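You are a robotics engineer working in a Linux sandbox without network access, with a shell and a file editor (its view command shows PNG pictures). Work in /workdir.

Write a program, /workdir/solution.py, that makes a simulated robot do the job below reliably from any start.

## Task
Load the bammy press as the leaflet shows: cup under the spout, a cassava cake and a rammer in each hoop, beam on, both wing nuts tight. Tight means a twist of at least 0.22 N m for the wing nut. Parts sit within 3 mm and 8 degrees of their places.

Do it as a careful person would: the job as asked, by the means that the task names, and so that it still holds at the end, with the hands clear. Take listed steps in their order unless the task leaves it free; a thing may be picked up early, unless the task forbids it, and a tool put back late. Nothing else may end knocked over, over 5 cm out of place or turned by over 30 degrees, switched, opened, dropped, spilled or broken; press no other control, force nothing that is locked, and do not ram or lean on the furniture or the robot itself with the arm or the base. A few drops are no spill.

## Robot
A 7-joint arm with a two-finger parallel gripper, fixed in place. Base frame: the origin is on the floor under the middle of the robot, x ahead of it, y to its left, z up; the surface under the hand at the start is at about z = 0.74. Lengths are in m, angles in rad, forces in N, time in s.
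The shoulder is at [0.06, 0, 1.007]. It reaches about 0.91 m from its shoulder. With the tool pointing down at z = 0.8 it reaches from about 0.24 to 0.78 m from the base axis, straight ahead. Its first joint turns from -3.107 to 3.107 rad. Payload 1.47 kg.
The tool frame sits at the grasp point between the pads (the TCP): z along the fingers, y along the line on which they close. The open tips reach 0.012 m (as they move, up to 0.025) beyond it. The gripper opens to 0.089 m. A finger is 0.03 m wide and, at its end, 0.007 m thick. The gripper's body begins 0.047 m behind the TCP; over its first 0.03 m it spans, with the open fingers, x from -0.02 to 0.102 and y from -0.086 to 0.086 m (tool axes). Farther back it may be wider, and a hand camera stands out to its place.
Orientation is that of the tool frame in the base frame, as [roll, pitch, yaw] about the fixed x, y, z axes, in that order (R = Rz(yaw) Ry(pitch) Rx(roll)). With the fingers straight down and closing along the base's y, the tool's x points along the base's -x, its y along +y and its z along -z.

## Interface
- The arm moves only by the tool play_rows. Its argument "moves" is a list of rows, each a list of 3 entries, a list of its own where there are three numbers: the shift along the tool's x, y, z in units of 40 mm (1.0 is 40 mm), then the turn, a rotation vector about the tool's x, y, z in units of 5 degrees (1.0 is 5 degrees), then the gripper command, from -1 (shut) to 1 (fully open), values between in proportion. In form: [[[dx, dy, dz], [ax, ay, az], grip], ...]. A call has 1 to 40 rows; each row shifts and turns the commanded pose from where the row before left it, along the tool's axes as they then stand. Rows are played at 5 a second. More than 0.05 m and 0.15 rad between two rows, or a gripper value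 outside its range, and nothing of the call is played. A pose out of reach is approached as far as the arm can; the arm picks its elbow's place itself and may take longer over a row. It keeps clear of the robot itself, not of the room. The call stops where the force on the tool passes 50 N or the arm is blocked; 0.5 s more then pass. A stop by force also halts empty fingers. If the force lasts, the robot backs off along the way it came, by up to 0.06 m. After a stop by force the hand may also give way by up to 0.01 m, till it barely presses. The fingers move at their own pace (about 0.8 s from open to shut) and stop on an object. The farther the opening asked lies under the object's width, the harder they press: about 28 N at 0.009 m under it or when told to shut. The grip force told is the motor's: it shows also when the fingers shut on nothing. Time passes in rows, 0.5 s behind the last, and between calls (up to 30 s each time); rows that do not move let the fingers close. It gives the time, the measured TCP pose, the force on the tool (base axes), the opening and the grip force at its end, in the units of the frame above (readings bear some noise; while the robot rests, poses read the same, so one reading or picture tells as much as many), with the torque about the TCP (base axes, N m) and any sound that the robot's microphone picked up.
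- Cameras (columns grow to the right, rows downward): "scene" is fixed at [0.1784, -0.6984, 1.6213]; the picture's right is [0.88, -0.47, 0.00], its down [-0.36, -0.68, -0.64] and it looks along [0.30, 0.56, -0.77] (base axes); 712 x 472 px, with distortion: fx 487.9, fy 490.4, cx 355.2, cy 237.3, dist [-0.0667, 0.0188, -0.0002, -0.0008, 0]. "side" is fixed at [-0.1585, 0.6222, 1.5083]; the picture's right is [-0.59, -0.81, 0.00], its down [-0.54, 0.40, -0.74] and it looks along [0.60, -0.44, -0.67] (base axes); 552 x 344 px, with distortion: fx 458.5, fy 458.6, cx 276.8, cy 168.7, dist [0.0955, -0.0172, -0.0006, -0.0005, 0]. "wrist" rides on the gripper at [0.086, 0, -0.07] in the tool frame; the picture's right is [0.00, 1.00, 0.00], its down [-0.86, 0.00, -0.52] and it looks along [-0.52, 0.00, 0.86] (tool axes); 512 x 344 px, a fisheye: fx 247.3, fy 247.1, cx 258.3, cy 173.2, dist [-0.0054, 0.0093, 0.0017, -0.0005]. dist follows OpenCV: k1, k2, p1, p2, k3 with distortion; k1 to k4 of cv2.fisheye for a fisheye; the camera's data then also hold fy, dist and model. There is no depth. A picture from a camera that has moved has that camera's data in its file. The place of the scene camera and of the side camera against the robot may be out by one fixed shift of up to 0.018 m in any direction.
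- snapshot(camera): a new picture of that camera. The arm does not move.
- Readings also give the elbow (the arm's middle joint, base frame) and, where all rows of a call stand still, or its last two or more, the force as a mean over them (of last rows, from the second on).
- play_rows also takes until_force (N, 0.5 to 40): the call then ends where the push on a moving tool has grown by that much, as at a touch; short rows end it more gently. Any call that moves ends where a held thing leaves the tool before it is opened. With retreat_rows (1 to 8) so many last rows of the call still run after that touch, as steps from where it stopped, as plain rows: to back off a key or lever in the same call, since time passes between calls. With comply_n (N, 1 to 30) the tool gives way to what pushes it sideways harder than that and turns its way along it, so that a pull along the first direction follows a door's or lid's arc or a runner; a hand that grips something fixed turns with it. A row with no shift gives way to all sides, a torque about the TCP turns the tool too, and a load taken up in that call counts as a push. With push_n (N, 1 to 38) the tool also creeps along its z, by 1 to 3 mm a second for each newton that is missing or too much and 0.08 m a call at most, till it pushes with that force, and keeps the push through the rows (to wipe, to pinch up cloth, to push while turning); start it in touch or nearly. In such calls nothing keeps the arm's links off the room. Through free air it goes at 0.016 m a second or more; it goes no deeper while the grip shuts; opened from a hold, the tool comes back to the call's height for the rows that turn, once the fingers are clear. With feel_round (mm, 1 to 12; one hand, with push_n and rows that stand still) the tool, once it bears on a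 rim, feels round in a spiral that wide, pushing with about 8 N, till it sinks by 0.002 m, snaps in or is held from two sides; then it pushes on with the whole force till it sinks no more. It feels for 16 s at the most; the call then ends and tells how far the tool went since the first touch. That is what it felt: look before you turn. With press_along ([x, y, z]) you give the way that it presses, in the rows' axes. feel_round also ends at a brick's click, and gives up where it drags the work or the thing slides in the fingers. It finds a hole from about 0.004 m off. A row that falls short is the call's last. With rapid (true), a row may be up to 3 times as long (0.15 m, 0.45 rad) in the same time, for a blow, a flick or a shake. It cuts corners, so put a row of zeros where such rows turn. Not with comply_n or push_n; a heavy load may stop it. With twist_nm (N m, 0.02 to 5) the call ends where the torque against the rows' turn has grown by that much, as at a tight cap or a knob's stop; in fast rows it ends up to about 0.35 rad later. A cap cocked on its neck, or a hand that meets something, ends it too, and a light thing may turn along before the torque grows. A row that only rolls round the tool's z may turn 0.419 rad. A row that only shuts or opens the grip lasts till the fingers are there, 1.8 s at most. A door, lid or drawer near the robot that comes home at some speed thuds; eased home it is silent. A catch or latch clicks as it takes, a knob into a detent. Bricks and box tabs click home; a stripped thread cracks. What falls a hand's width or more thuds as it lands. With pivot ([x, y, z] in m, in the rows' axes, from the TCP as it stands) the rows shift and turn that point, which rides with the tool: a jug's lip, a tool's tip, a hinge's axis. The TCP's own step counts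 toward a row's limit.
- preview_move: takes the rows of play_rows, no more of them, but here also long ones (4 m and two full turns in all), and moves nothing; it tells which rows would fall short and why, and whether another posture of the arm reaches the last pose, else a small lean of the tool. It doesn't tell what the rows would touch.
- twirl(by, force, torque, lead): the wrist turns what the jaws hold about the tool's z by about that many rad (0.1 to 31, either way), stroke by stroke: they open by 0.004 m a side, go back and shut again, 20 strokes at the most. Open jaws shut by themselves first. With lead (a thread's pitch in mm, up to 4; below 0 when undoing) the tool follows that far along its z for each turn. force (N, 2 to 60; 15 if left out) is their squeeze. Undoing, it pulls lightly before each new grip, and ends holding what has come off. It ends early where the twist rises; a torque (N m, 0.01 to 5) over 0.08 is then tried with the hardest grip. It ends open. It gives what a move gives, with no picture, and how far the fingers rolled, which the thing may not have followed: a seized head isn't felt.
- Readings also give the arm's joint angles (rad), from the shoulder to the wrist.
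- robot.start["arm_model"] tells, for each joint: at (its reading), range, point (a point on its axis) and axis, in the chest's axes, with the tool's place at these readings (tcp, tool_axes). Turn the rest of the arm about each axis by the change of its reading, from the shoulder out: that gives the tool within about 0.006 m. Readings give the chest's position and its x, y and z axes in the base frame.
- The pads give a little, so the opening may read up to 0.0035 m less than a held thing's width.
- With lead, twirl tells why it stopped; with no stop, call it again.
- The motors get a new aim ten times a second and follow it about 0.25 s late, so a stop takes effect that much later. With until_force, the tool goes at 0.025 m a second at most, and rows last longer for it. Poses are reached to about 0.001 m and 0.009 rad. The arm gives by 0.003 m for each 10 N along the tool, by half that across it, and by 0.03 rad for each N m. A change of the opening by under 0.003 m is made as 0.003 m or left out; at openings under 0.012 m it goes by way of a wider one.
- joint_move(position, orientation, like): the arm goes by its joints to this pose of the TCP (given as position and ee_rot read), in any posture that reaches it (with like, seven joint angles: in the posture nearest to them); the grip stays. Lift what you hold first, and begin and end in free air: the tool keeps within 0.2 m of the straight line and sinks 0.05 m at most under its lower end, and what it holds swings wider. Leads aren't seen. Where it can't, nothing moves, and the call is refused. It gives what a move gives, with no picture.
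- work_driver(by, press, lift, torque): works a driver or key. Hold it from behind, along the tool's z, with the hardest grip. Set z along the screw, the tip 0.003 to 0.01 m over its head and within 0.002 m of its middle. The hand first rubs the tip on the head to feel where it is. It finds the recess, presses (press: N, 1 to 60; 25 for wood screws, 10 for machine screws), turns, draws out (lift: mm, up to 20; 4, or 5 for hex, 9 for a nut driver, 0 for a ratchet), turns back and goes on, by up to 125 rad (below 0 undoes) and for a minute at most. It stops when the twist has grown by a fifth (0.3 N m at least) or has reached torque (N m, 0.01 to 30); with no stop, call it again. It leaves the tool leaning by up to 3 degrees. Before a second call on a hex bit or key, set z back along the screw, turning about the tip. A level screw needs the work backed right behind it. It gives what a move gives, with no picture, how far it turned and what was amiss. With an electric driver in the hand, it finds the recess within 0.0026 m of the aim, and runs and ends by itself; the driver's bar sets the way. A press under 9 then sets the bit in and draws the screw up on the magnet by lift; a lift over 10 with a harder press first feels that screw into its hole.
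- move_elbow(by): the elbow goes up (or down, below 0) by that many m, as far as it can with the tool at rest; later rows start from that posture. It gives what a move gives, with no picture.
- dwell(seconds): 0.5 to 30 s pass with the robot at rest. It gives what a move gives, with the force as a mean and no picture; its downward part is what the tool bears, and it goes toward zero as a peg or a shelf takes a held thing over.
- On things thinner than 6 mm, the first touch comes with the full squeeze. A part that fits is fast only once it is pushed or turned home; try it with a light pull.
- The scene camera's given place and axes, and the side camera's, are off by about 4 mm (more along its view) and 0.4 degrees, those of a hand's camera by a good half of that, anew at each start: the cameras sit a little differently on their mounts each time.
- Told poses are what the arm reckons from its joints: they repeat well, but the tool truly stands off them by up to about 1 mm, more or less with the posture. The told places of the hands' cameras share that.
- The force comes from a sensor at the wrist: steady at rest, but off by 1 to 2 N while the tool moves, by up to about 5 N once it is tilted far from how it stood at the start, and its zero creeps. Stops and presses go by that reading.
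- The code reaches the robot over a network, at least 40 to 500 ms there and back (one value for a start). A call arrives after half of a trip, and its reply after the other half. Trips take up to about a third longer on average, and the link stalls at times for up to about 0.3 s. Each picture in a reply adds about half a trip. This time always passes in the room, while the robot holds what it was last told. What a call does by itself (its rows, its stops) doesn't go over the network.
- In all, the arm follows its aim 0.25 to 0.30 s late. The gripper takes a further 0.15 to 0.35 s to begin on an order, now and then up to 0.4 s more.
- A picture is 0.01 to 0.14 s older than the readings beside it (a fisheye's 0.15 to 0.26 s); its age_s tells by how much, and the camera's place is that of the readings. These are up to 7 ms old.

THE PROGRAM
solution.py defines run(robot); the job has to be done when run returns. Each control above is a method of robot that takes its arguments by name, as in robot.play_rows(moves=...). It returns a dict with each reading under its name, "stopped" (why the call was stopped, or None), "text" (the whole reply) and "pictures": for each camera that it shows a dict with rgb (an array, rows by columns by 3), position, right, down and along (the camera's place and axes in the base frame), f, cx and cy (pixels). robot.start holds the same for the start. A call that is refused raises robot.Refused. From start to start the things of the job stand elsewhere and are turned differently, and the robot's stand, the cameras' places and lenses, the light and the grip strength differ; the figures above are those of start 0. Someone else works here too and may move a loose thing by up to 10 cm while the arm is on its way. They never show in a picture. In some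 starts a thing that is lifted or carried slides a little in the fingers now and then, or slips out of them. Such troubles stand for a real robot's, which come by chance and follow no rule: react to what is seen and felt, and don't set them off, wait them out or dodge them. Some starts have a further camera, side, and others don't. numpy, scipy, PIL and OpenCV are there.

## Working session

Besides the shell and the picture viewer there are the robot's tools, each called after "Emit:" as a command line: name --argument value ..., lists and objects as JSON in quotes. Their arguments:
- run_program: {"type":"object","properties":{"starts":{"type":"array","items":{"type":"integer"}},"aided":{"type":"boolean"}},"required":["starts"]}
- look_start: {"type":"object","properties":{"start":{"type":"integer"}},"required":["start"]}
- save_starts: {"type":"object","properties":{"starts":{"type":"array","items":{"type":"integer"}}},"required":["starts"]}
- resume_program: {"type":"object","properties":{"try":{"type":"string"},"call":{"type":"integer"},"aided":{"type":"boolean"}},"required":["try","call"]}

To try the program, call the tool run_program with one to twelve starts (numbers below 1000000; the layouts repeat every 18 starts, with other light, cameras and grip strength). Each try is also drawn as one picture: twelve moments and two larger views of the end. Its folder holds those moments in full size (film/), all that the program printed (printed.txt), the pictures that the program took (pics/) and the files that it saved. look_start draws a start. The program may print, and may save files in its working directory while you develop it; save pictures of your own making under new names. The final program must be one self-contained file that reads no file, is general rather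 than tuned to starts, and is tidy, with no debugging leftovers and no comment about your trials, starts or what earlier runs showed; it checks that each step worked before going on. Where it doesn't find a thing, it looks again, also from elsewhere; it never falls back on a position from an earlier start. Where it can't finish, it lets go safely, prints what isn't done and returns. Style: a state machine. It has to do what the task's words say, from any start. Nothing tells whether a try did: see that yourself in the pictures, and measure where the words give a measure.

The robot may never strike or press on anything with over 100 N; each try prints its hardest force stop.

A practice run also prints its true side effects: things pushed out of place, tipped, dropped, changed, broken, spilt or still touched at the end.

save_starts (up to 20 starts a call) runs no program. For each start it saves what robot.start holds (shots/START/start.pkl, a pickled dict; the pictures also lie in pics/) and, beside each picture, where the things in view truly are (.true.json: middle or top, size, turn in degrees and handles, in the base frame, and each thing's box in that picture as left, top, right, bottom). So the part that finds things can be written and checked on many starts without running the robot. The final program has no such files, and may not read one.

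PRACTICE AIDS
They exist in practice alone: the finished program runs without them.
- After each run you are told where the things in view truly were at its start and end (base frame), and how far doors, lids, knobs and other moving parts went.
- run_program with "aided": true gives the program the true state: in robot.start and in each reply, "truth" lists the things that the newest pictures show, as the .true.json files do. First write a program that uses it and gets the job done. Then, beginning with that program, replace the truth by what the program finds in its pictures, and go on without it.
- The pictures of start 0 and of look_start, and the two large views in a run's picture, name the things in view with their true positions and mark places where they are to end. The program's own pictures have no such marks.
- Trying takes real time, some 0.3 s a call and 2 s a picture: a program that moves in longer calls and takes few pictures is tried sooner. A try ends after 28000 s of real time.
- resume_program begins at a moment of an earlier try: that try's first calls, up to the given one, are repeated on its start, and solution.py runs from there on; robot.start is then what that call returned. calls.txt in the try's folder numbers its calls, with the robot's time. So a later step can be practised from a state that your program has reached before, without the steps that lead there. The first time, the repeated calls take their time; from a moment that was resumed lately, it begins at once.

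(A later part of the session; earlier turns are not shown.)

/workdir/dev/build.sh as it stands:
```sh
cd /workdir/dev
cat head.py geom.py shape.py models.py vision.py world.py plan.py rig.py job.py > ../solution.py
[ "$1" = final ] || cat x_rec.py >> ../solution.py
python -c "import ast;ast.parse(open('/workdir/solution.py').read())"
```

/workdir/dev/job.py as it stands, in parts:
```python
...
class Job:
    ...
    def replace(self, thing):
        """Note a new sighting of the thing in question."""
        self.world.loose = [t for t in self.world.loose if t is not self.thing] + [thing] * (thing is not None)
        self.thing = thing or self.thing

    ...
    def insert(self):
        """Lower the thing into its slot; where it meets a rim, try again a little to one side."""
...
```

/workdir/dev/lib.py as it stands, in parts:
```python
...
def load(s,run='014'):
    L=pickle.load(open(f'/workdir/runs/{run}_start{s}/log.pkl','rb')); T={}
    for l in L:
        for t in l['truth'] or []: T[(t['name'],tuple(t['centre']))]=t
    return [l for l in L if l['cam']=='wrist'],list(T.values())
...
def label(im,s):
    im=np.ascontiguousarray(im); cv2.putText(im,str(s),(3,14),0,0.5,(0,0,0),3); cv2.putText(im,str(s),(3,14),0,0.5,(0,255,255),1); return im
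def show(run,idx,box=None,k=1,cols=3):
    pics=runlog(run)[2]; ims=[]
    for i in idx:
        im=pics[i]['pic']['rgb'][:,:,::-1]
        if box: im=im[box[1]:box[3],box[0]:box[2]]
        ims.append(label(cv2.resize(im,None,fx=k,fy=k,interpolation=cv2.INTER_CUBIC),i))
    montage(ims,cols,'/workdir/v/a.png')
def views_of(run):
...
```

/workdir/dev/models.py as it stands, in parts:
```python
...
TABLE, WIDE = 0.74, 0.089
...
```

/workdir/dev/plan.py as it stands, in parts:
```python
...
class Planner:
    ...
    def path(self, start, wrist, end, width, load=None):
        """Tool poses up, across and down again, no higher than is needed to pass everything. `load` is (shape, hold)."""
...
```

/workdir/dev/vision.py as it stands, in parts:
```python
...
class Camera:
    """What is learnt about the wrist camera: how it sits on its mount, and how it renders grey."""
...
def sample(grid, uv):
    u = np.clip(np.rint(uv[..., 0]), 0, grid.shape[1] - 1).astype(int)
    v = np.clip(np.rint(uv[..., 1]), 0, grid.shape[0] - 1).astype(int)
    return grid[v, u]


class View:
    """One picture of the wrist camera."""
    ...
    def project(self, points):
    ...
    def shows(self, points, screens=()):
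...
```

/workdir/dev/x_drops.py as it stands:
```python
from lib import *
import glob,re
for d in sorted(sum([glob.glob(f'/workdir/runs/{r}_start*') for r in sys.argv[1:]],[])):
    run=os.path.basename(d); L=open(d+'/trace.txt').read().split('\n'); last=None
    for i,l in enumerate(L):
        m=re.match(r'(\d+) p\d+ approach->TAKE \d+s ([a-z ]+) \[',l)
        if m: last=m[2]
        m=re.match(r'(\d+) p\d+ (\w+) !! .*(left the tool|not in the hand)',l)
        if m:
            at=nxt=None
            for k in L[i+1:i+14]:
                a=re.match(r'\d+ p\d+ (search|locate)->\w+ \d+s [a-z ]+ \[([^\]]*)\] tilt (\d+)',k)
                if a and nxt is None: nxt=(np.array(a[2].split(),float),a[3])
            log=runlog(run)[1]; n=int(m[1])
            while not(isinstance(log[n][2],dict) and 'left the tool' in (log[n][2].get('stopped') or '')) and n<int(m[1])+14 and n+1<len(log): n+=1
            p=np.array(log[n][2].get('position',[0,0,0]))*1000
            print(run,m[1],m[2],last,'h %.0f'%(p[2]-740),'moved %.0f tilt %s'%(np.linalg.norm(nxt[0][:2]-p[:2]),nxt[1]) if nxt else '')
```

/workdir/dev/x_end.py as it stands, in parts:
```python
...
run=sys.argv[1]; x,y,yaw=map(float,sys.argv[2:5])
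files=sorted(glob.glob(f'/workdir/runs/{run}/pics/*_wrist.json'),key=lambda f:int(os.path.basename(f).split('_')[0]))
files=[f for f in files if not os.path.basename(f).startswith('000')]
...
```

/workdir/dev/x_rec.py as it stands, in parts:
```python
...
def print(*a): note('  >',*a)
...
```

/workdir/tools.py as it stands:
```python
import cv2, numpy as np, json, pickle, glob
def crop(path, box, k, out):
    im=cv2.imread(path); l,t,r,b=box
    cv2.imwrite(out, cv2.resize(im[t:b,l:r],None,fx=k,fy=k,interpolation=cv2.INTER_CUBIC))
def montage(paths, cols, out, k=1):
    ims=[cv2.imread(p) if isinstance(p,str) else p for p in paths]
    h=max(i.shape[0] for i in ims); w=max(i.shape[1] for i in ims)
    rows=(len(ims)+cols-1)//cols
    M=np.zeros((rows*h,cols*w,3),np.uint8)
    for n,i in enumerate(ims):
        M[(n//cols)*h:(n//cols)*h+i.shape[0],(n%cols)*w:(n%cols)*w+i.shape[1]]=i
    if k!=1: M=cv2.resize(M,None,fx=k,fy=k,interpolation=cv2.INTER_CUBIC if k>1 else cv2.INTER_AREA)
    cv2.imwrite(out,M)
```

```bash
cd /workdir/dev; cat kin.py | head -5; sed -n '/^class Arm/,$p' geom.py; cat x_harness.py
```

```text
import math
import numpy as np
import cv2
from scipy.spatial.transform import Rotation

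class Arm:
    """Kinematics in the elbow-up posture (third joint at zero)."""

    def __init__(self, start):
        model = start["arm_model"]
        chest = np.array(start["chest position"], float)
        self.at = np.array(model["at"])
        self.low, self.high = np.array(model["range"]).T
        self.points = np.array(model["point"]) + chest
        self.axes = np.array(model["axis"])
        self.axes /= np.linalg.norm(self.axes, axis=1, keepdims=True)
        self.tcp = np.array(model["tcp"]) + chest
        self.tool = Rotation.from_matrix(np.array(model["tool_axes"]).T).as_matrix()
        self.shoulder = self.points[0]

    def forward(self, q):
        n = len(q)
        R, t = np.tile(np.eye(3), (n, 1, 1)), np.zeros((n, 3))
        points, axes = np.empty((n, 7, 3)), np.empty((n, 7, 3))
        for j in range(7):
            points[:, j], axes[:, j] = R @ self.points[j] + t, R @ self.axes[j]
            R = R @ turn(np.outer(q[:, j] - self.at[j], self.axes[j]))
            t = points[:, j] - R @ self.points[j]
        T = np.tile(np.eye(4), (n, 1, 1))
        T[:, :3, :3], T[:, :3, 3] = R @ self.tool, R @ self.tcp + t
        return T, points, axes

    def solve(self, poses):
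        """Joint angles for each pose, and whether it is reached with room to spare."""
        poses = np.asarray(poses).reshape(-1, 4, 4)
        wrist = poses[:, :3, 3] - 0.247 * poses[:, :3, 2] - self.shoulder
        q = np.tile([0.0, 0.3, 0.0, 1.6, 0.0, 1.2, 0.0], (len(poses), 1))
        q[:, 0] = np.arctan2(wrist[:, 1], wrist[:, 0])
        free = [0, 1, 3, 4, 5, 6]
        for i in range(40):
            T, points, axes = self.forward(q)
            spin = Rotation.from_matrix(poses[:, :3, :3] @ T[:, :3, :3].transpose(0, 2, 1))
            if i == 0:
                quat = spin.as_quat()
                q[:, 6] = 2 * np.arctan2((quat[:, :3] * axes[:, 6]).sum(1), quat[:, 3])
                continue
            error = np.hstack([poses[:, :3, 3] - T[:, :3, 3], 0.3 * spin.as_rotvec()])
            if np.abs(error).max() < 1e-5:
                break
            J = np.concatenate([np.cross(axes, T[:, None, :3, 3] - points), 0.3 * axes], 2)[:, free]
            step = np.linalg.solve(J @ J.transpose(0, 2, 1) + 2e-4 * np.eye(6), J @ error[..., None])[..., 0]
            q[:, free] += step / np.maximum(1, np.abs(step).max(1, keepdims=True) / 0.4)
            q[:, :6] = np.clip(q[:, :6], self.low[:6], self.high[:6])
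            q[:, 3] = np.maximum(q[:, 3], 0.42)
        q[:, 6] = (q[:, 6] + np.pi) % (2 * np.pi) - np.pi
        room = np.minimum(q - self.low, self.high - q).min(1)
        return q, (np.abs(error).max(1) < 4e-4) & (room > 0.08)
import pickle
np.set_printoptions(suppress=True,linewidth=170,precision=4)
d=np.radians
class H:
    def __init__(s,robot):
        s.robot=robot; s.arm=Arm(robot.start if 'arm_model' in robot.start else START0); s.r=robot.start; s.log=[]; s.grip=1; s.cmd=s.pose()
    def pose(s): return frame(Rotation.from_euler('xyz',s.r['ee_rot']).as_matrix(),s.r['position'])
    def jm(s,T):
        q,ok=s.arm.solve(T)
        if not ok[0]: print('no ik',T[:3,3],q[0]); return False
        try: s.r=s.robot.joint_move(position=T[:3,3].tolist(),orientation=Rotation.from_matrix(T[:3,:3]).as_euler('xyz').tolist(),like=q[0].tolist())
        except s.robot.Refused as e: print('refused',e); return False
        s.cmd=T
        dq=np.abs(np.array(s.r['joint angles'])-q[0]).max()
        if dq>0.3 or s.r['stopped']: print('posture',q[0],s.r['joint angles'],s.r['stopped'])
        return True
    def line(s,T,step=0.04,rot=0.12,**kw):
        A=s.cmd; rv=Rotation.from_matrix(A[:3,:3].T@T[:3,:3]).as_rotvec(); dp=T[:3,3]-A[:3,3]
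        n=max(1,int(np.ceil(max(np.linalg.norm(dp)/step,np.linalg.norm(rv)/rot))))
        rows=[[((A[:3,:3]@turn(rv*i/n)).T@dp/n/0.04).tolist(),(np.degrees(rv)/n/5).tolist(),s.grip] for i in range(n)]
        s.cmd=T
        while rows:
            s.r=s.robot.play_rows(moves=rows[:40],**kw); rows=rows[40:]
            if s.r['stopped']: s.cmd=s.pose(); break
        return s.r
    def jaws(s,w):
        s.grip=float(np.clip(w/0.0445-1,-1,1)); s.r=s.robot.play_rows(moves=[[[0,0,0],[0,0,0],s.grip]]); return s.r
    def snap(s,tag,cam='wrist'):
        r=s.robot.snapshot(camera=cam); p=r['pictures'][cam]
        s.log.append(dict(tag=tag,cam=cam,pic=p,truth=r.get('truth'),r={k:v for k,v in s.r.items() if k!='pictures'}))
        R=np.c_[p['right'],p['down'],p['along']]@CAM_AXES.T
        return frame(Rotation.from_matrix(R).as_matrix(),p['position']-R@CAM_AT)
    def save(s): pickle.dump(s.log,open('log.pkl','wb'))
def diff(A,B): return np.round((A[:3,3]-B[:3,3])*1000,2),np.round(Rotation.from_matrix(A[:3,:3]@B[:3,:3].T).as_rotvec()*1000,1)
def tip(w): return 0.012+np.sqrt(0.055**2-(0.035465-(0.0889-w)/2)**2)-0.042039
def say(h,tag):
    r=h.r; print(tag,r['position'],'F',r['wrist_force'],'M',r['torque'],'w',r['width'],r['finger_force'],[(k,r[k]) for k in r if k not in('stopped','text','clock','position','ee_rot','wrist_force','torque','width','finger_force','joint angles','elbow','chest position','chest axes','pictures','truth','arm_model',"joints allow a turn about the tool's z of")])
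def see(h,tag,name):
    h.r=h.robot.dwell(seconds=0.5); h.snap(tag); print('  truth',[(t['centre'],t['yaw'],t['tilt']) for t in h.log[-1]['truth'] or [] if name in t['name'] and np.linalg.norm(np.array(t['centre'])-h.r['position'])<0.15])
def above(T,z): T=T.copy(); T[2,3]=z; return T
def pick(h,T,w0,w1,name,safe=0.97):
    h.jm(above(T,safe)); h.jaws(w0); h.line(shifted(T,UP*0.03)); see(h,'pre',name); h.line(T,step=0.01,until_force=8); say(h,name+' down'); h.jaws(w1); say(h,'grip'); h.line(above(T,safe)); say(h,'up'); see(h,'held',name)
def put(h,T,hover,w0,name,safe=0.97,f=6):
    h.jm(above(T,safe)); h.line(shifted(T,UP*hover)); see(h,'hover',name); h.line(shifted(T,-UP*0.002),step=0.005,until_force=f); say(h,name+' put %s'%T[:3,3]); see(h,'put',name); h.jaws(w0); h.line(above(T,safe)); see(h,'done',name)
```

```bash
cd /workdir/dev; python3 x_drops.py 027 028 029 030 031 032 035 040 2>&1 | awk '{k=$4; if($4=="wing"||$4=="drain")k=$4$5; for(i=1;i<=NF;i++){if($i=="h")h=$(i+1); if($i=="moved")m=$(i+1); if($i=="tilt")t=$(i+1)}; print k,h,m,t,$3,$1; m="";t=""}' | sort -k1,1 -k2,2n | awk '{printf "%s h%s m%s t%s %s | ", $1,$2,$3,$4,$5; if(NR%4==0)print ""}'
```

```text
206 h~~~~^^^^^^^^^^^^^^^^ m t  | 206 hlast=None mrun=os.path.basename(d); t  | 4, h206 mline tFile  | No h206 m2] tFileNotFoundError:  | 
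beam h74 m41 t0 take | beam h81 m41 t3 take | cake h39 m1 t0 take | cake h42 m1 t0 take | 
cake h261 m43 t0 bring | call h206 mrecent tTraceback  | cup h181 m184 t6 set_aside | cup h206 m39 t0 bring | 
drainboard h68 m34 t0 take | hoop h83 m5 t0 take | rammer h77 m23 t112 set_aside | wingnut h58 m20 t124 take | 
wingnut h262 m1 t0 bring | 
```

```bash
cd /workdir/dev; R=$(for r in 019 020 027 028 029 030 031 032 035 040; do f=$(ls -d ../runs/${r}_start* | head -1); [ -f $f/trace.txt ] && echo $r; done); echo $R; python3 x_drops.py $R 2>&1 | awk '{k=$4; if($4=="wing"||$4=="drain")k=$4$5; for(i=1;i<=NF;i++){if($i=="h")h=$(i+1); if($i=="moved")m=$(i+1); if($i=="tilt")t=$(i+1)}; print k,h,m,t,$3,$1; m="";t=""}' | sort -k1,1 -k2,2n | awk '{printf "%s h%s m%s t%s %s | ", $1,$2,$3,$4,$5; if(NR%4==0)print ""}'
```

```text
019 020 027 028 030 031 032 035 040
beam h72 m41 t0 take | beam h73 m40 t0 take | beam h74 m40 t0 take | beam h74 m41 t0 take | 
beam h81 m41 t3 take | beam h129 m38 t0 bring | cake h-740 m633 t0 insert | cake h-740 m651 t0 insert | 
cake h31 m4 t3 take | cake h39 m1 t0 take | cake h42 m1 t0 take | cake h78 m1 t0 insert | 
cake h78 m1 t0 insert | cake h79 m1 t0 insert | cake h79 m1 t0 insert | cake h79 m1 t0 insert | 
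cake h79 m1 t0 insert | cake h79 m1 t0 insert | cake h79 m1 t0 insert | cake h79 m1 t0 insert | 
cake h79 m2 t0 insert | cake h79 m2 t0 insert | cake h79 m2 t0 insert | cake h93 mrecover t020_start15  | 
cake h94 mrecover t020_start17  | cake h107 m37 t0 take | cake h200 m6 t0 insert | cake h261 m43 t0 bring | 
cup h83 m74 t180 take | cup h86 m10 t0 take | cup h86 m11 t0 take | cup h86 m5 t8 take | 
cup h127 m31 t0 bring | cup h181 m184 t6 set_aside | cup h206 m39 t0 bring | cup h222 m125 t90 bring | 
cup h236 m1 t0 bring | drainboard h68 m34 t0 take | drainboard h211 m34 t1 set_aside | hoop h83 m4 t0 take | 
hoop h83 m5 t0 take | hoop h84 m12 t0 take | hoop h85 m29 t0 take | hoop h85 m3 t0 take | 
hoop h85 m4 t0 take | hoop h109 m108 t0 bring | hoop h131 m94 t0 bring | hoop h163 m39 t0 bring | 
hoop h170 m4 t0 bring | hoop h181 m43 t0 bring | hoop h227 m77 t0 bring | hoop h260 m169 t0 bring | 
rammer h77 m23 t112 set_aside | rammer h121 m57 t0 bring | rammer h248 m174 t113 bring | wingnut h50 m10 t180 set_aside | 
wingnut h50 m21 t90 take | wingnut h56 m10 t0 take | wingnut h58 m20 t124 take | wingnut h62 m24 t90 take | 
wingnut h73 m7 t124 take | wingnut h74 m17 t124 take | wingnut h74 m2 t124 take | wingnut h74 m26 t90 take | 
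wingnut h77 m63 t90 set_aside | wingnut h88 m47 t124 set_aside | wingnut h88 m72 t90 set_aside | wingnut h89 m36 t90 set_aside | 
wingnut h91 m66 t0 bring | wingnut h96 m15 t90 set_aside | wingnut h119 m17 t0 set_aside | wingnut h149 m54 t124 set_aside | 
wingnut h199 m230 t90 bring | wingnut h200 m88 t90 bring | wingnut h224 m6 t90 take | wingnut h226 m193 t90 bring | 
wingnut h227 m153 t180 bring | wingnut h261 m95 t124 bring | wingnut h262 m1 t0 bring | wingnut h262 m177 t124 bring | 
```

```bash
cd /workdir; sh dev/build.sh final; cp solution.py dev/final_c.txt; wc -l solution.py; grep -nE "truth|pickle|open\(|imwrite|\.save|json|TODO|debug|trial|start [0-9]" solution.py; awk 'length>140' solution.py | wc -l; python3 -m pyflakes solution.py 2>&1 | head; python3 -c "import solution; print(solution.run)"; grep -n "print(" solution.py; rm -rf __pycache__
```

```text
1879 solution.py
0
python3.13: No module named pyflakes
<function run at 0x7f02309ed080>
1339:                print(f"{state.name.lower()}: {trouble}")
1795:                    print(f"wing nut turned to {twists[-1]:.2f} N m")
1818:            print(f"the {slot.kind.name} is not in its place")
1825:        print(f"{slot.kind.name} in place")
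1836:                    print(f"the {slot.kind.name} is no longer seen in its place")
1867:        print("not done: " + ", ".join(undone) if undone else "the press is loaded")
```

Emit:
run_program --starts '[144,145,146,147,148,149,150,151,152,153,154,155]' --aided false

```text
start 144: the program ran to its end; ended at 1414 s after 700 calls; force stops 0; side effects: none; picture: runs/041_start144/film.png
truly, at the start (base frame, m): enamel drip cup middle [0.65, -0.112, 0.76], turned -14.0 degrees; drain board middle [0.375, 0.154, 0.749], turned 83.0 degrees; press beam middle [0.342, -0.28, 0.75], turned -85.0 degrees; steel hoop middle [0.635, 0.082, 0.758], turned 93.0 degrees; cassava cake middle [0.355, 0.454, 0.75], turned 116.0 degrees; wooden rammer middle [0.314, -0.038, 0.758], turned -180.0 degrees; steel hoop middle [0.471, 0.543, 0.758], turned 100.0 degrees; cassava cake middle [0.651, 0.33, 0.75], turned 82.0 degrees; wooden rammer middle [0.648, -0.427, 0.758], turned 45.0 degrees; steel hoop middle [0.51, 0.219, 0.758], turned -159.0 degrees; cassava cake middle [0.546, 0.388, 0.754], turned 27.0 degrees; wooden rammer middle [0.552, -0.496, 0.758], turned 163.0 degrees; wing nut middle [0.438, -0.374, 0.749], turned 147.0 degrees; wing nut middle [0.569, -0.335, 0.749], turned 147.0 degrees
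truly, at the end (base frame, m): enamel drip cup middle [0.481, 0.0, 0.772], turned 16.0 degrees; drain board middle [0.53, 0.0, 0.807], turned -90.0 degrees; press beam middle [0.546, -0.001, 0.879], turned 90.0 degrees; steel hoop middle [0.544, 0.0, 0.83], turned 78.0 degrees; cassava cake middle [0.545, -0.07, 0.822], turned 11.0 degrees; wooden rammer middle [0.544, 0.0, 0.85], turned -165.0 degrees; steel hoop middle [0.546, -0.07, 0.83], turned 100.0 degrees; cassava cake middle [0.545, 0.0, 0.822], turned 57.0 degrees; wooden rammer middle [0.545, 0.07, 0.85], turned 106.0 degrees; steel hoop middle [0.545, 0.07, 0.83], turned 66.0 degrees; cassava cake middle [0.546, 0.07, 0.822], turned 28.0 degrees; wooden rammer middle [0.546, -0.071, 0.85], turned 179.0 degrees; wing nut middle [0.545, -0.125, 0.9], turned 161.0 degrees; wing nut middle [0.545, 0.125, 0.9], turned 173.0 degrees; leaflet middle [0.796, 0.038, 0.873], turned -89.0 degrees
cup in place
drain board in place
hoop in place
hoop in place
hoop in place
cake in place
cake in place
cake in place
rammer in place
rammer in place
rammer in place
ease_down: the beam does not go down the rods
beam in place
wing nut turned to 0.47 N m
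wing nut in place
wing nut turned to 0.44 N m
wing nut in place
the press is loaded

start 145: the program ran to its end; ended at 1326 s after 701 calls; force stops 0; side effects: none; picture: runs/041_start145/film.png
truly, at the start (base frame, m): enamel drip cup middle [0.572, -0.177, 0.76], turned 170.0 degrees; drain board middle [0.264, 0.21, 0.749], turned -84.0 degrees; press beam middle [0.31, -0.163, 0.75], turned -85.0 degrees; steel hoop middle [0.441, 0.314, 0.758], turned -41.0 degrees; cassava cake middle [0.483, 0.553, 0.75], turned -172.0 degrees; wooden rammer middle [0.608, -0.086, 0.758], turned -4.0 degrees; steel hoop middle [0.556, 0.363, 0.758], turned -27.0 degrees; cassava cake middle [0.246, 0.427, 0.75], turned 80.0 degrees; wooden rammer middle [0.416, -0.19, 0.758], turned 46.0 degrees; steel hoop middle [0.366, 0.203, 0.758], turned -169.0 degrees; cassava cake middle [0.324, 0.567, 0.75], turned -68.0 degrees; wooden rammer middle [0.575, -0.288, 0.758], turned 178.0 degrees; wing nut middle [0.672, -0.284, 0.749], turned -104.0 degrees; wing nut middle [0.673, -0.375, 0.749], turned -135.0 degrees
truly, at the end (base frame, m): enamel drip cup middle [0.432, 0.05, 0.772], turned -176.0 degrees; drain board middle [0.48, 0.05, 0.807], turned -90.0 degrees; press beam middle [0.495, 0.05, 0.879], turned 90.0 degrees; steel hoop middle [0.495, 0.121, 0.83], turned -22.0 degrees; cassava cake middle [0.495, 0.12, 0.822], turned 168.0 degrees; wooden rammer middle [0.496, 0.051, 0.85], turned 11.0 degrees; steel hoop middle [0.495, -0.02, 0.83], turned 4.0 degrees; cassava cake middle [0.495, 0.05, 0.822], turned 18.0 degrees; wooden rammer middle [0.495, 0.121, 0.85], turned 106.0 degrees; steel hoop middle [0.495, 0.05, 0.83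], turned 11.0 degrees; wooden rammer middle [0.496, -0.02, 0.85], turned 116.0 degrees; wing nut middle [0.495, 0.175, 0.9], turned -134.0 degrees; wing nut middle [0.495, -0.075, 0.9], turned -170.0 degrees; leaflet middle [0.77, -0.029, 0.873], turned -92.0 degrees
cup in place
drain board in place
hoop in place
hoop in place
hoop in place
cake in place
cake in place
cake in place
rammer in place
rammer in place
bring: stopped in row 9: the held thing left the tool; the commanded pose is now the measured one
rammer in place
beam in place
wing nut turned to 0.43 N m
wing nut in place
wing nut turned to 0.43 N m
wing nut in place
the press is loaded

start 146: the program ran to its end; ended at 1207 s after 627 calls; force stops 0; side effects: none; picture: runs/041_start146/film.png
truly, at the start (base frame, m): enamel drip cup middle [0.392, 0.206, 0.76], turned -89.0 degrees; drain board middle [0.225, 0.345, 0.749], turned -47.0 degrees; press beam middle [0.676, 0.196, 0.75], turned -131.0 degrees; steel hoop middle [0.305, 0.608, 0.758], turned -86.0 degrees; cassava cake middle [0.013, 0.558, 0.75], turned 163.0 degrees; wooden rammer middle [0.486, 0.004, 0.758], turned -58.0 degrees; steel hoop middle [0.469, 0.563, 0.758], turned -144.0 degrees; cassava cake middle [0.19, 0.501, 0.75], turned -47.0 degrees; wooden rammer middle [0.69, 0.048, 0.758], turned -131.0 degrees; steel hoop middle [0.108, 0.509, 0.758], turned 44.0 degrees; cassava cake middle [0.101, 0.775, 0.75], turned 29.0 degrees; wooden rammer middle [0.5, 0.113, 0.758], turned 148.0 degrees; wing nut middle [0.751, 0.149, 0.749], turned -60.0 degrees; wing nut middle [0.584, 0.418, 0.749], turned 107.0 degrees
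truly, at the end (base frame, m): enamel drip cup middle [0.411, 0.34, 0.772], turned -74.0 degrees; drain board middle [0.446, 0.375, 0.807], turned -45.0 degrees; press beam middle [0.457, 0.385, 0.879], turned -45.0 degrees; steel hoop middle [0.407, 0.435, 0.83], turned -176.0 degrees; cassava cake middle [0.407, 0.435, 0.822], turned 167.0 degrees; wooden rammer middle [0.407, 0.435, 0.85], turned 17.0 degrees; steel hoop middle [0.457, 0.385, 0.83], turned 171.0 degrees; cassava cake middle [0.456, 0.385, 0.822], turned -82.0 degrees; wooden rammer middle [0.507, 0.335, 0.85], turned -115.0 degrees; steel hoop middle [0.506, 0.336, 0.83], turned 58.0 degrees; cassava cake middle [0.506, 0.335, 0.822], turned -56.0 degrees; wooden rammer middle [0.457, 0.385, 0.85], turned 178.0 degrees; wing nut middle [0.544, 0.297, 0.9], turned -119.0 degrees; wing nut middle [0.368, 0.474, 0.9], turned -92.0 degrees; leaflet middle [0.657, 0.583, 0.873], turned -46.0 degrees
cup in place
drain board in place
hoop in place
hoop in place
hoop in place
cake in place
cake in place
cake in place
rammer in place
rammer in place
rammer in place
beam in place
wing nut turned to 0.47 N m
wing nut in place
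wing nut turned to 0.50 N m
wing nut in place
the press is loaded

start 147: the program ran to its end; ended at 1303 s after 678 calls; force stops 0; side effects: none; picture: runs/041_start147/film.png
truly, at the start (base frame, m): enamel drip cup middle [0.734, -0.102, 0.76], turned -82.0 degrees; drain board middle [0.412, 0.158, 0.749], turned -97.0 degrees; press beam middle [0.399, -0.21, 0.75], turned -88.0 degrees; steel hoop middle [0.429, 0.522, 0.758], turned 138.0 degrees; cassava cake middle [0.606, 0.526, 0.75], turned 69.0 degrees; wooden rammer middle [0.328, -0.216, 0.758], turned -106.0 degrees; steel hoop middle [0.38, 0.407, 0.758], turned 6.0 degrees; cassava cake middle [0.661, 0.24, 0.75], turned -153.0 degrees; wooden rammer middle [0.76, -0.441, 0.758], turned 1.0 degrees; steel hoop middle [0.527, 0.236, 0.758], turned 42.0 degrees; cassava cake middle [0.723, 0.433, 0.75], turned 105.0 degrees; wooden rammer middle [0.646, -0.328, 0.758], turned 84.0 degrees; wing nut middle [0.475, -0.105, 0.749], turned 116.0 degrees; wing nut middle [0.498, -0.347, 0.749], turned -110.0 degrees; green cutting mat middle [0.56, 0.41, 0.742], turned -90.0 degrees
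truly, at the end (base frame, m): enamel drip cup middle [0.532, 0.0, 0.772], turned -67.0 degrees; drain board middle [0.581, 0.0, 0.807], turned -90.0 degrees; press beam middle [0.595, 0.0, 0.879], turned 90.0 degrees; steel hoop middle [0.595, -0.071, 0.83], turned 18.0 degrees; cassava cake middle [0.595, -0.071, 0.822], turned -21.0 degrees; wooden rammer middle [0.595, 0.07, 0.85], turned -30.0 degrees; steel hoop middle [0.596, 0.07, 0.83], turned 21.0 degrees; cassava cake middle [0.595, 0.001, 0.822], turned -170.0 degrees; wooden rammer middle [0.595, -0.072, 0.85], turned 47.0 degrees; steel hoop middle [0.595, 0.0, 0.83], turned 41.0 degrees; cassava cake middle [0.595, 0.069, 0.822], turned 101.0 degrees; wooden rammer middle [0.596, -0.001, 0.85], turned 114.0 degrees; wing nut middle [0.595, 0.125, 0.9], turned -122.0 degrees; wing nut middle [0.595, -0.125, 0.9], turned -160.0 degrees
cup in place
drain board in place
hoop in place
hoop in place
hoop in place
cake in place
cake in place
cake in place
rammer in place
rammer in place
rammer in place
beam in place
take: stopped in row 3: the held thing left the tool; the commanded pose is now the measured one
wing nut turned to 0.51 N m
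wing nut in place
wing nut turned to 0.39 N m
wing nut in place
the press is loaded

start 148: the program ran to its end; ended at 1188 s after 653 calls; force stops 0; side effects: none; picture: runs/041_start148/film.png
truly, at the start (base frame, m): enamel drip cup middle [0.521, -0.333, 0.76], turned 115.0 degrees; drain board middle [0.269, 0.115, 0.749], turned -114.0 degrees; press beam middle [0.319, -0.247, 0.75], turned 113.0 degrees; steel hoop middle [0.264, 0.346, 0.758], turned -109.0 degrees; cassava cake middle [0.428, 0.324, 0.752], turned 148.0 degrees; wooden rammer middle [0.414, -0.515, 0.758], turned 78.0 degrees; steel hoop middle [0.592, 0.099, 0.758], turned 32.0 degrees; cassava cake middle [0.441, 0.208, 0.75], turned 171.0 degrees; wooden rammer middle [0.653, -0.408, 0.758], turned -104.0 degrees; steel hoop middle [0.528, 0.214, 0.758], turned 69.0 degrees; cassava cake middle [0.658, 0.289, 0.75], turned -139.0 degrees; wooden rammer middle [0.617, -0.282, 0.758], turned 93.0 degrees; wing nut middle [0.622, -0.132, 0.749], turned 57.0 degrees; wing nut middle [0.542, -0.441, 0.749], turned 81.0 degrees
truly, at the end (base frame, m): enamel drip cup middle [0.432, -0.05, 0.772], turned 146.0 degrees; drain board middle [0.48, -0.05, 0.807], turned -90.0 degrees; press beam middle [0.495, -0.05, 0.879], turned 90.0 degrees; steel hoop middle [0.494, -0.12, 0.83], turned -108.0 degrees; cassava cake middle [0.494, -0.12, 0.822], turned 74.0 degrees; wooden rammer middle [0.495, -0.12, 0.85], turned 107.0 degrees; steel hoop middle [0.495, -0.049, 0.83], turned 31.0 degrees; cassava cake middle [0.495, -0.049, 0.822], turned 145.0 degrees; wooden rammer middle [0.495, 0.021, 0.85], turned -46.0 degrees; steel hoop middle [0.495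, 0.02, 0.83], turned 97.0 degrees; cassava cake middle [0.496, 0.021, 0.822], turned -123.0 degrees; wooden rammer middle [0.495, -0.05, 0.85], turned 124.0 degrees; wing nut middle [0.495, 0.075, 0.9], turned -124.0 degrees; wing nut middle [0.495, -0.175, 0.9], turned 175.0 degrees; leaflet middle [0.769, -0.123, 0.873], turned -89.0 degrees
cup in place
drain board in place
hoop in place
hoop in place
hoop in place
cake in place
cake in place
cake in place
rammer in place
rammer in place
rammer in place
beam in place
wing nut turned to 0.50 N m
wing nut in place
wing nut turned to 0.40 N m
wing nut in place
the press is loaded

start 149: the program ran to its end; ended at 1283 s after 661 calls; force stops 0; side effects: none; picture: runs/041_start149/film.png
truly, at the start (base frame, m): enamel drip cup middle [0.384, -0.035, 0.76], turned 17.0 degrees; drain board middle [0.326, 0.179, 0.749], turned -111.0 degrees; press beam middle [0.305, -0.187, 0.75], turned -95.0 degrees; steel hoop middle [0.706, 0.307, 0.758], turned 79.0 degrees; cassava cake middle [0.355, 0.427, 0.75], turned 2.0 degrees; wooden rammer middle [0.523, -0.265, 0.758], turned 57.0 degrees; steel hoop middle [0.489, 0.29, 0.758], turned -27.0 degrees; cassava cake middle [0.421, 0.515, 0.75], turned 177.0 degrees; wooden rammer middle [0.488, -0.473, 0.758], turned -82.0 degrees; steel hoop middle [0.321, 0.518, 0.758], turned 35.0 degrees; cassava cake middle [0.622, 0.223, 0.75], turned 14.0 degrees; wooden rammer middle [0.713, -0.337, 0.758], turned 148.0 degrees; wing nut middle [0.624, 0.058, 0.749], turned 2.0 degrees; wing nut middle [0.523, -0.357, 0.749], turned -41.0 degrees
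truly, at the end (base frame, m): enamel drip cup middle [0.482, 0.0, 0.772], turned 17.0 degrees; drain board middle [0.53, 0.0, 0.807], turned -90.0 degrees; press beam middle [0.545, -0.001, 0.879], turned 90.0 degrees; steel hoop middle [0.545, 0.071, 0.83], turned 124.0 degrees; cassava cake middle [0.545, 0.071, 0.822], turned -8.0 degrees; wooden rammer middle [0.546, 0.0, 0.85], turned 86.0 degrees; steel hoop middle [0.545, 0.0, 0.83], turned -56.0 degrees; cassava cake middle [0.544, -0.07, 0.822], turned 74.0 degrees; wooden rammer middle [0.545, -0.071, 0.85], turned -65.0 degrees; steel hoop middle [0.544, -0.071, 0.83], turned 28.0 degrees; cassava cake middle [0.545, 0.0, 0.822], turned -1.0 degrees; wooden rammer middle [0.545, 0.07, 0.85], turned -158.0 degrees; wing nut middle [0.545, 0.125, 0.9], turned -120.0 degrees; wing nut middle [0.545, -0.125, 0.9], turned -163.0 degrees; leaflet middle [0.824, 0.031, 0.873], turned -93.0 degrees
cup in place
drain board in place
hoop in place
hoop in place
hoop in place
cake in place
cake in place
cake in place
rammer in place
rammer in place
rammer in place
beam in place
set_aside: stopped in row 16: the held thing left the tool; the commanded pose is now the measured one
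bring: no free way
wing nut turned to 0.41 N m
wing nut in place
wing nut turned to 0.40 N m
wing nut in place
the press is loaded

start 150: the program ran to its end; ended at 1209 s after 650 calls; force stops 0; side effects: none; picture: runs/041_start150/film.png
truly, at the start (base frame, m): enamel drip cup middle [0.619, -0.106, 0.76], turned -55.0 degrees; drain board middle [0.26, 0.008, 0.749], turned -93.0 degrees; press beam middle [0.267, -0.411, 0.75], turned 106.0 degrees; steel hoop middle [0.608, 0.164, 0.758], turned -152.0 degrees; cassava cake middle [0.29, 0.31, 0.75], turned -118.0 degrees; wooden rammer middle [0.624, -0.442, 0.758], turned -93.0 degrees; steel hoop middle [0.422, 0.079, 0.758], turned 162.0 degrees; cassava cake middle [0.712, 0.261, 0.75], turned 126.0 degrees; wooden rammer middle [0.653, -0.643, 0.758], turned -133.0 degrees; steel hoop middle [0.571, 0.07, 0.758], turned 81.0 degrees; cassava cake middle [0.436, 0.387, 0.75], turned -112.0 degrees; wooden rammer middle [0.495, -0.609, 0.758], turned -88.0 degrees; wing nut middle [0.469, -0.5, 0.749], turned -32.0 degrees; wing nut middle [0.535, -0.457, 0.749], turned -127.0 degrees
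truly, at the end (base frame, m): enamel drip cup middle [0.431, -0.15, 0.772], turned -40.0 degrees; drain board middle [0.481, -0.15, 0.807], turned -90.0 degrees; press beam middle [0.496, -0.151, 0.879], turned 90.0 degrees; steel hoop middle [0.495, -0.22, 0.83], turned 134.0 degrees; cassava cake middle [0.495, -0.08, 0.822], turned 137.0 degrees; wooden rammer middle [0.495, -0.15, 0.85], turned -64.0 degrees; steel hoop middle [0.495, -0.08, 0.83], turned 22.0 degrees; cassava cake middle [0.495, -0.15, 0.822], turned 86.0 degrees; wooden rammer middle [0.495, -0.22, 0.85], turned -123.0 degrees; steel hoop middle [0.496, -0.15, 0.83], turned 36.0 degrees; wooden rammer middle [0.495, -0.08, 0.85], turned -75.0 degrees; wing nut middle [0.495, -0.275, 0.9], turned -180.0 degrees; wing nut middle [0.495, -0.025, 0.9], turned -136.0 degrees
cup in place
drain board in place
hoop in place
hoop in place
hoop in place
cake in place
cake in place
cake in place
rammer in place
rammer in place
rammer in place
beam in place
wing nut turned to 0.38 N m
wing nut in place
wing nut turned to 0.43 N m
wing nut in place
the press is loaded

start 151: the program ran to its end; ended at 1254 s after 683 calls; force stops 0; side effects: none; picture: runs/041_start151/film.png
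truly, at the start (base frame, m): enamel drip cup middle [0.35, -0.263, 0.76], turned -1.0 degrees; drain board middle [0.287, 0.11, 0.749], turned -96.0 degrees; press beam middle [0.289, -0.295, 0.75], turned -91.0 degrees; steel hoop middle [0.58, 0.011, 0.758], turned -59.0 degrees; cassava cake middle [0.681, 0.184, 0.75], turned 100.0 degrees; wooden rammer middle [0.227, -0.332, 0.758], turned -111.0 degrees; steel hoop middle [0.288, 0.337, 0.758], turned -149.0 degrees; cassava cake middle [0.543, 0.263, 0.752], turned -14.0 degrees; wooden rammer middle [0.664, -0.43, 0.758], turned 55.0 degrees; steel hoop middle [0.527, 0.432, 0.758], turned -109.0 degrees; cassava cake middle [0.741, 0.27, 0.75], turned 144.0 degrees; wooden rammer middle [0.398, -0.48, 0.758], turned -136.0 degrees; wing nut middle [0.495, -0.379, 0.749], turned 67.0 degrees; wing nut middle [0.596, -0.154, 0.749], turned 111.0 degrees; green cutting mat middle [0.46, 0.31, 0.742], turned -90.0 degrees
truly, at the end (base frame, m): enamel drip cup middle [0.431, -0.099, 0.772], turned 14.0 degrees; drain board middle [0.48, -0.1, 0.807], turned -90.0 degrees; press beam middle [0.495, -0.1, 0.879], turned -90.0 degrees; steel hoop middle [0.495, -0.101, 0.83], turned 91.0 degrees; cassava cake middle [0.495, -0.1, 0.822], turned 60.0 degrees; wooden rammer middle [0.495, -0.1, 0.85], turned -67.0 degrees; steel hoop middle [0.495, -0.03, 0.83], turned 91.0 degrees; cassava cake middle [0.495, -0.03, 0.822], turned -79.0 degrees; wooden rammer middle [0.495, -0.03, 0.85], turned 114.0 degrees; steel hoop middle [0.494, -0.17, 0.83], turned 146.0 degrees; cassava cake middle [0.495, -0.17, 0.822], turned 76.0 degrees; wooden rammer middle [0.494, -0.17, 0.85], turned -107.0 degrees; wing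 nut middle [0.495, -0.225, 0.9], turned -175.0 degrees; wing nut middle [0.495, 0.025, 0.9], turned -152.0 degrees; leaflet middle [0.745, -0.122, 0.873], turned -85.0 degrees
cup in place
drain board in place
hoop in place
hoop in place
hoop in place
cake in place
cake in place
cake in place
rammer in place
rammer in place
rammer in place
beam in place
wing nut turned to 0.36 N m
wing nut in place
wing nut turned to 0.38 N m
wing nut in place
the press is loaded

start 152: the program ran to its end; ended at 1342 s after 682 calls; force stops 0; side effects: none; picture: runs/041_start152/film.png
truly, at the start (base frame, m): enamel drip cup middle [0.292, 0.297, 0.76], turned 126.0 degrees; drain board middle [0.091, 0.432, 0.749], turned -42.0 degrees; press beam middle [0.535, -0.006, 0.75], turned 137.0 degrees; steel hoop middle [0.292, 0.609, 0.758], turned 17.0 degrees; cassava cake middle [0.366, 0.641, 0.75], turned 63.0 degrees; wooden rammer middle [0.832, 0.227, 0.758], turned -25.0 degrees; steel hoop middle [0.245, 0.536, 0.758], turned -170.0 degrees; cassava cake middle [-0.03, 0.645, 0.75], turned 138.0 degrees; wooden rammer middle [0.429, 0.225, 0.758], turned 164.0 degrees; steel hoop middle [0.232, 0.804, 0.758], turned -39.0 degrees; cassava cake middle [0.141, 0.816, 0.75], turned -112.0 degrees; wooden rammer middle [0.733, 0.267, 0.758], turned -43.0 degrees; wing nut middle [0.61, 0.187, 0.749], turned 24.0 degrees; wing nut middle [0.693, 0.02, 0.749], turned -13.0 degrees
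truly, at the end (base frame, m): enamel drip cup middle [0.412, 0.34, 0.772], turned 125.0 degrees; drain board middle [0.446, 0.375, 0.807], turned -45.0 degrees; press beam middle [0.457, 0.386, 0.879], turned -45.0 degrees; steel hoop middle [0.407, 0.435, 0.83], turned 47.0 degrees; cassava cake middle [0.456, 0.385, 0.822], turned 51.0 degrees; wooden rammer middle [0.505, 0.335, 0.85], turned -31.0 degrees; steel hoop middle [0.456, 0.385, 0.83], turned 145.0 degrees; cassava cake middle [0.505, 0.336, 0.822], turned 33.0 degrees; wooden rammer middle [0.456, 0.385, 0.85], turned 178.0 degrees; steel hoop middle [0.506, 0.336, 0.83], turned -10.0 degrees; cassava cake middle [0.407, 0.434, 0.822], turned -113.0 degrees; wooden rammer middle [0.407, 0.435, 0.85], turned 17.0 degrees; wing nut middle [0.368, 0.474, 0.9], turned -94.0 degrees; wing nut middle [0.544, 0.297, 0.9], turned -118.0 degrees
cup in place
drain board in place
hoop in place
hoop in place
hoop in place
cake in place
cake in place
cake in place
rammer in place
rammer in place
rammer in place
beam in place
wing nut turned to 0.42 N m
wing nut in place
wing nut turned to 0.51 N m
wing nut in place
the press is loaded

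start 153: the program ran to its end; ended at 1221 s after 676 calls; force stops 0; side effects: none; picture: runs/041_start153/film.png
truly, at the start (base frame, m): enamel drip cup middle [0.228, -0.349, 0.76], turned 6.0 degrees; drain board middle [0.25, 0.311, 0.749], turned 93.0 degrees; press beam middle [0.291, -0.177, 0.75], turned -90.0 degrees; steel hoop middle [0.311, 0.109, 0.758], turned -154.0 degrees; cassava cake middle [0.638, 0.435, 0.75], turned -105.0 degrees; wooden rammer middle [0.495, -0.385, 0.758], turned 47.0 degrees; steel hoop middle [0.621, 0.105, 0.758], turned 3.0 degrees; cassava cake middle [0.586, 0.186, 0.75], turned -11.0 degrees; wooden rammer middle [0.353, -0.307, 0.758], turned -150.0 degrees; steel hoop middle [0.4, 0.297, 0.758], turned -82.0 degrees; cassava cake middle [0.491, 0.312, 0.75], turned -133.0 degrees; wooden rammer middle [0.374, -0.233, 0.758], turned 44.0 degrees; wing nut middle [0.684, -0.316, 0.749], turned 106.0 degrees; wing nut middle [0.452, -0.276, 0.749], turned -28.0 degrees
truly, at the end (base frame, m): enamel drip cup middle [0.43, 0.0, 0.772], turned 21.0 degrees; drain board middle [0.481, 0.0, 0.807], turned -90.0 degrees; press beam middle [0.496, 0.0, 0.879], turned -90.0 degrees; steel hoop middle [0.495, 0.07, 0.83], turned -124.0 degrees; cassava cake middle [0.496, -0.069, 0.822], turned -179.0 degrees; wooden rammer middle [0.495, -0.071, 0.85], turned 62.0 degrees; steel hoop middle [0.496, 0.0, 0.83], turned -57.0 degrees; cassava cake middle [0.496, 0.0, 0.822], turned 6.0 degrees; wooden rammer middle [0.495, 0.07, 0.85], turned -75.0 degrees; steel hoop middle [0.495, -0.071, 0.83], turned 173.0 degrees; cassava cake middle [0.494, 0.069, 0.822], turned -124.0 degrees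; wooden rammer middle [0.496, 0.0, 0.85], turned 74.0 degrees; wing nut middle [0.495, -0.125, 0.9], turned -162.0 degrees; wing nut middle [0.495, 0.125, 0.9], turned -120.0 degrees; leaflet middle [0.778, -0.04, 0.873], turned -87.0 degrees
cup in place
drain board in place
hoop in place
hoop in place
hoop in place
cake in place
cake in place
cake in place
rammer in place
rammer in place
rammer in place
beam in place
wing nut turned to 0.45 N m
wing nut in place
wing nut turned to 0.51 N m
wing nut in place
the press is loaded

start 154: the program ran to its end; ended at 1407 s after 691 calls; force stops 0; side effects: none; picture: runs/041_start154/film.png
truly, at the start (base frame, m): enamel drip cup middle [0.284, -0.614, 0.76], turned 172.0 degrees; drain board middle [0.357, -0.121, 0.749], turned -135.0 degrees; press beam middle [0.07, -0.579, 0.75], turned -118.0 degrees; steel hoop middle [0.64, -0.312, 0.758], turned -110.0 degrees; cassava cake middle [0.754, -0.312, 0.75], turned 46.0 degrees; wooden rammer middle [0.099, -0.383, 0.758], turned -3.0 degrees; steel hoop middle [0.516, 0.073, 0.758], turned -158.0 degrees; cassava cake middle [0.745, -0.226, 0.75], turned 57.0 degrees; wooden rammer middle [0.176, -0.275, 0.758], turned 53.0 degrees; steel hoop middle [0.549, -0.243, 0.758], turned 98.0 degrees; cassava cake middle [0.591, 0.109, 0.75], turned 52.0 degrees; wooden rammer middle [0.016, -0.412, 0.758], turned 105.0 degrees; wing nut middle [0.28, -0.706, 0.749], turned 126.0 degrees; wing nut middle [0.242, -0.752, 0.749], turned -66.0 degrees
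truly, at the end (base frame, m): enamel drip cup middle [0.34, -0.341, 0.772], turned -157.0 degrees; drain board middle [0.374, -0.375, 0.807], turned -135.0 degrees; press beam middle [0.385, -0.386, 0.879], turned -135.0 degrees; steel hoop middle [0.435, -0.335, 0.83], turned 176.0 degrees; cassava cake middle [0.385, -0.385, 0.822], turned 32.0 degrees; wooden rammer middle [0.435, -0.335, 0.85], turned 72.0 degrees; steel hoop middle [0.335, -0.435, 0.83], turned -156.0 degrees; cassava cake middle [0.434, -0.335, 0.822], turned 75.0 degrees; wooden rammer middle [0.385, -0.385, 0.85], turned 68.0 degrees; steel hoop middle [0.385, -0.385, 0.83], turned 8.0 degrees; cassava cake middle [0.336, -0.434, 0.822], turned -59.0 degrees; wooden rammer middle [0.335, -0.436, 0.85], turned 119.0 degrees; wing nut middle [0.474, -0.297, 0.9], turned 178.0 degrees; wing nut middle [0.297, -0.474, 0.9], turned 151.0 degrees; leaflet middle [0.601, -0.579, 0.873], turned -132.0 degrees
cup in place
drain board in place
hoop in place
hoop in place
hoop in place
cake in place
cake in place
take: the fingers missed the cake
cake in place
rammer in place
rammer in place
rammer in place
beam in place
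wing nut turned to 0.40 N m
wing nut in place
wing nut turned to 0.48 N m
wing nut in place
the press is loaded

start 155: the program ran to its end; ended at 1217 s after 634 calls; force stops 0; side effects: none; picture: runs/041_start155/film.png
truly, at the start (base frame, m): enamel drip cup middle [0.67, -0.164, 0.76], turned -136.0 degrees; drain board middle [0.359, 0.138, 0.749], turned 88.0 degrees; press beam middle [0.355, -0.395, 0.75], turned 94.0 degrees; steel hoop middle [0.49, 0.162, 0.758], turned -8.0 degrees; cassava cake middle [0.529, 0.487, 0.75], turned -144.0 degrees; wooden rammer middle [0.367, -0.118, 0.758], turned -45.0 degrees; steel hoop middle [0.346, 0.439, 0.758], turned 123.0 degrees; cassava cake middle [0.671, 0.203, 0.75], turned -31.0 degrees; wooden rammer middle [0.624, -0.518, 0.758], turned -84.0 degrees; steel hoop middle [0.655, 0.284, 0.758], turned 115.0 degrees; cassava cake middle [0.487, 0.232, 0.75], turned 92.0 degrees; wooden rammer middle [0.636, -0.315, 0.758], turned 8.0 degrees; wing nut middle [0.726, -0.367, 0.749], turned -60.0 degrees; wing nut middle [0.479, -0.313, 0.749], turned 47.0 degrees
truly, at the end (base frame, m): enamel drip cup middle [0.482, -0.05, 0.772], turned -121.0 degrees; drain board middle [0.53, -0.05, 0.807], turned -90.0 degrees; press beam middle [0.546, -0.05, 0.879], turned -90.0 degrees; steel hoop middle [0.545, -0.049, 0.83], turned -99.0 degrees; cassava cake middle [0.545, -0.12, 0.822], turned 121.0 degrees; wooden rammer middle [0.545, -0.05, 0.85], turned -30.0 degrees; steel hoop middle [0.545, -0.12, 0.83], turned 2.0 degrees; cassava cake middle [0.545, -0.05, 0.822], turned -46.0 degrees; wooden rammer middle [0.546, -0.121, 0.85], turned -66.0 degrees; steel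 hoop middle [0.545, 0.02, 0.83], turned 25.0 degrees; cassava cake middle [0.545, 0.02, 0.822], turned 104.0 degrees; wooden rammer middle [0.545, 0.019, 0.85], turned 65.0 degrees; wing nut middle [0.545, -0.175, 0.9], turned -177.0 degrees; wing nut middle [0.545, 0.075, 0.9], turned -135.0 degrees; leaflet middle [0.836, -0.017, 0.873], turned -90.0 degrees
cup in place
drain board in place
hoop in place
hoop in place
hoop in place
cake in place
cake in place
cake in place
rammer in place
rammer in place
rammer in place
beam in place
wing nut turned to 0.45 N m
wing nut in place
wing nut turned to 0.48 N m
wing nut in place
the press is loaded
```

```bash
cd /workdir/dev; cat > /tmp/c.py <<'E'
import sys; sys.path.insert(0,'/workdir/dev')
from lib import *
import json,glob
from PIL import Image
ims=[]
for run,c in (('041_start145',(0.495,0.05)),('041_start150',(0.495,-0.15))):
    best=None
    for f in sorted(glob.glob(f'/workdir/runs/{run}/pics/*_wrist.json'),key=lambda f:int(os.path.basename(f).split('_')[0]))[20:]:
        p=json.load(open(f))
        if np.hypot(p['position'][0]-c[0],p['position'][1]-c[1])>0.1 or p['along'][2]>-0.95: continue
        p={k:(np.array(v) if isinstance(v,list) else v) for k,v in p.items()}
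        p['rgb']=np.array(Image.open(f.replace('.json','.png')).convert('RGB')); v=View(p,WIDE,Camera())
        pts=np.array([[c[0],c[1]+d,0.832] for d in (-0.07,0,0.07)]); uv=v.project(pts)
        col=sample(v.colours,uv)
        if v.shows(pts).all() and (best is None or (col[:,2]-5*col[:,0]).min()>best[0]): best=(col[:,2]-5*col[:,0]).min(),f,p['rgb']
    ims.append(label(best[2][:,:,::-1],run+' '+os.path.basename(best[1])))
montage(ims,2,'/workdir/v/a.png')
E
python3 /tmp/c.py
```

```text
(no output)
```

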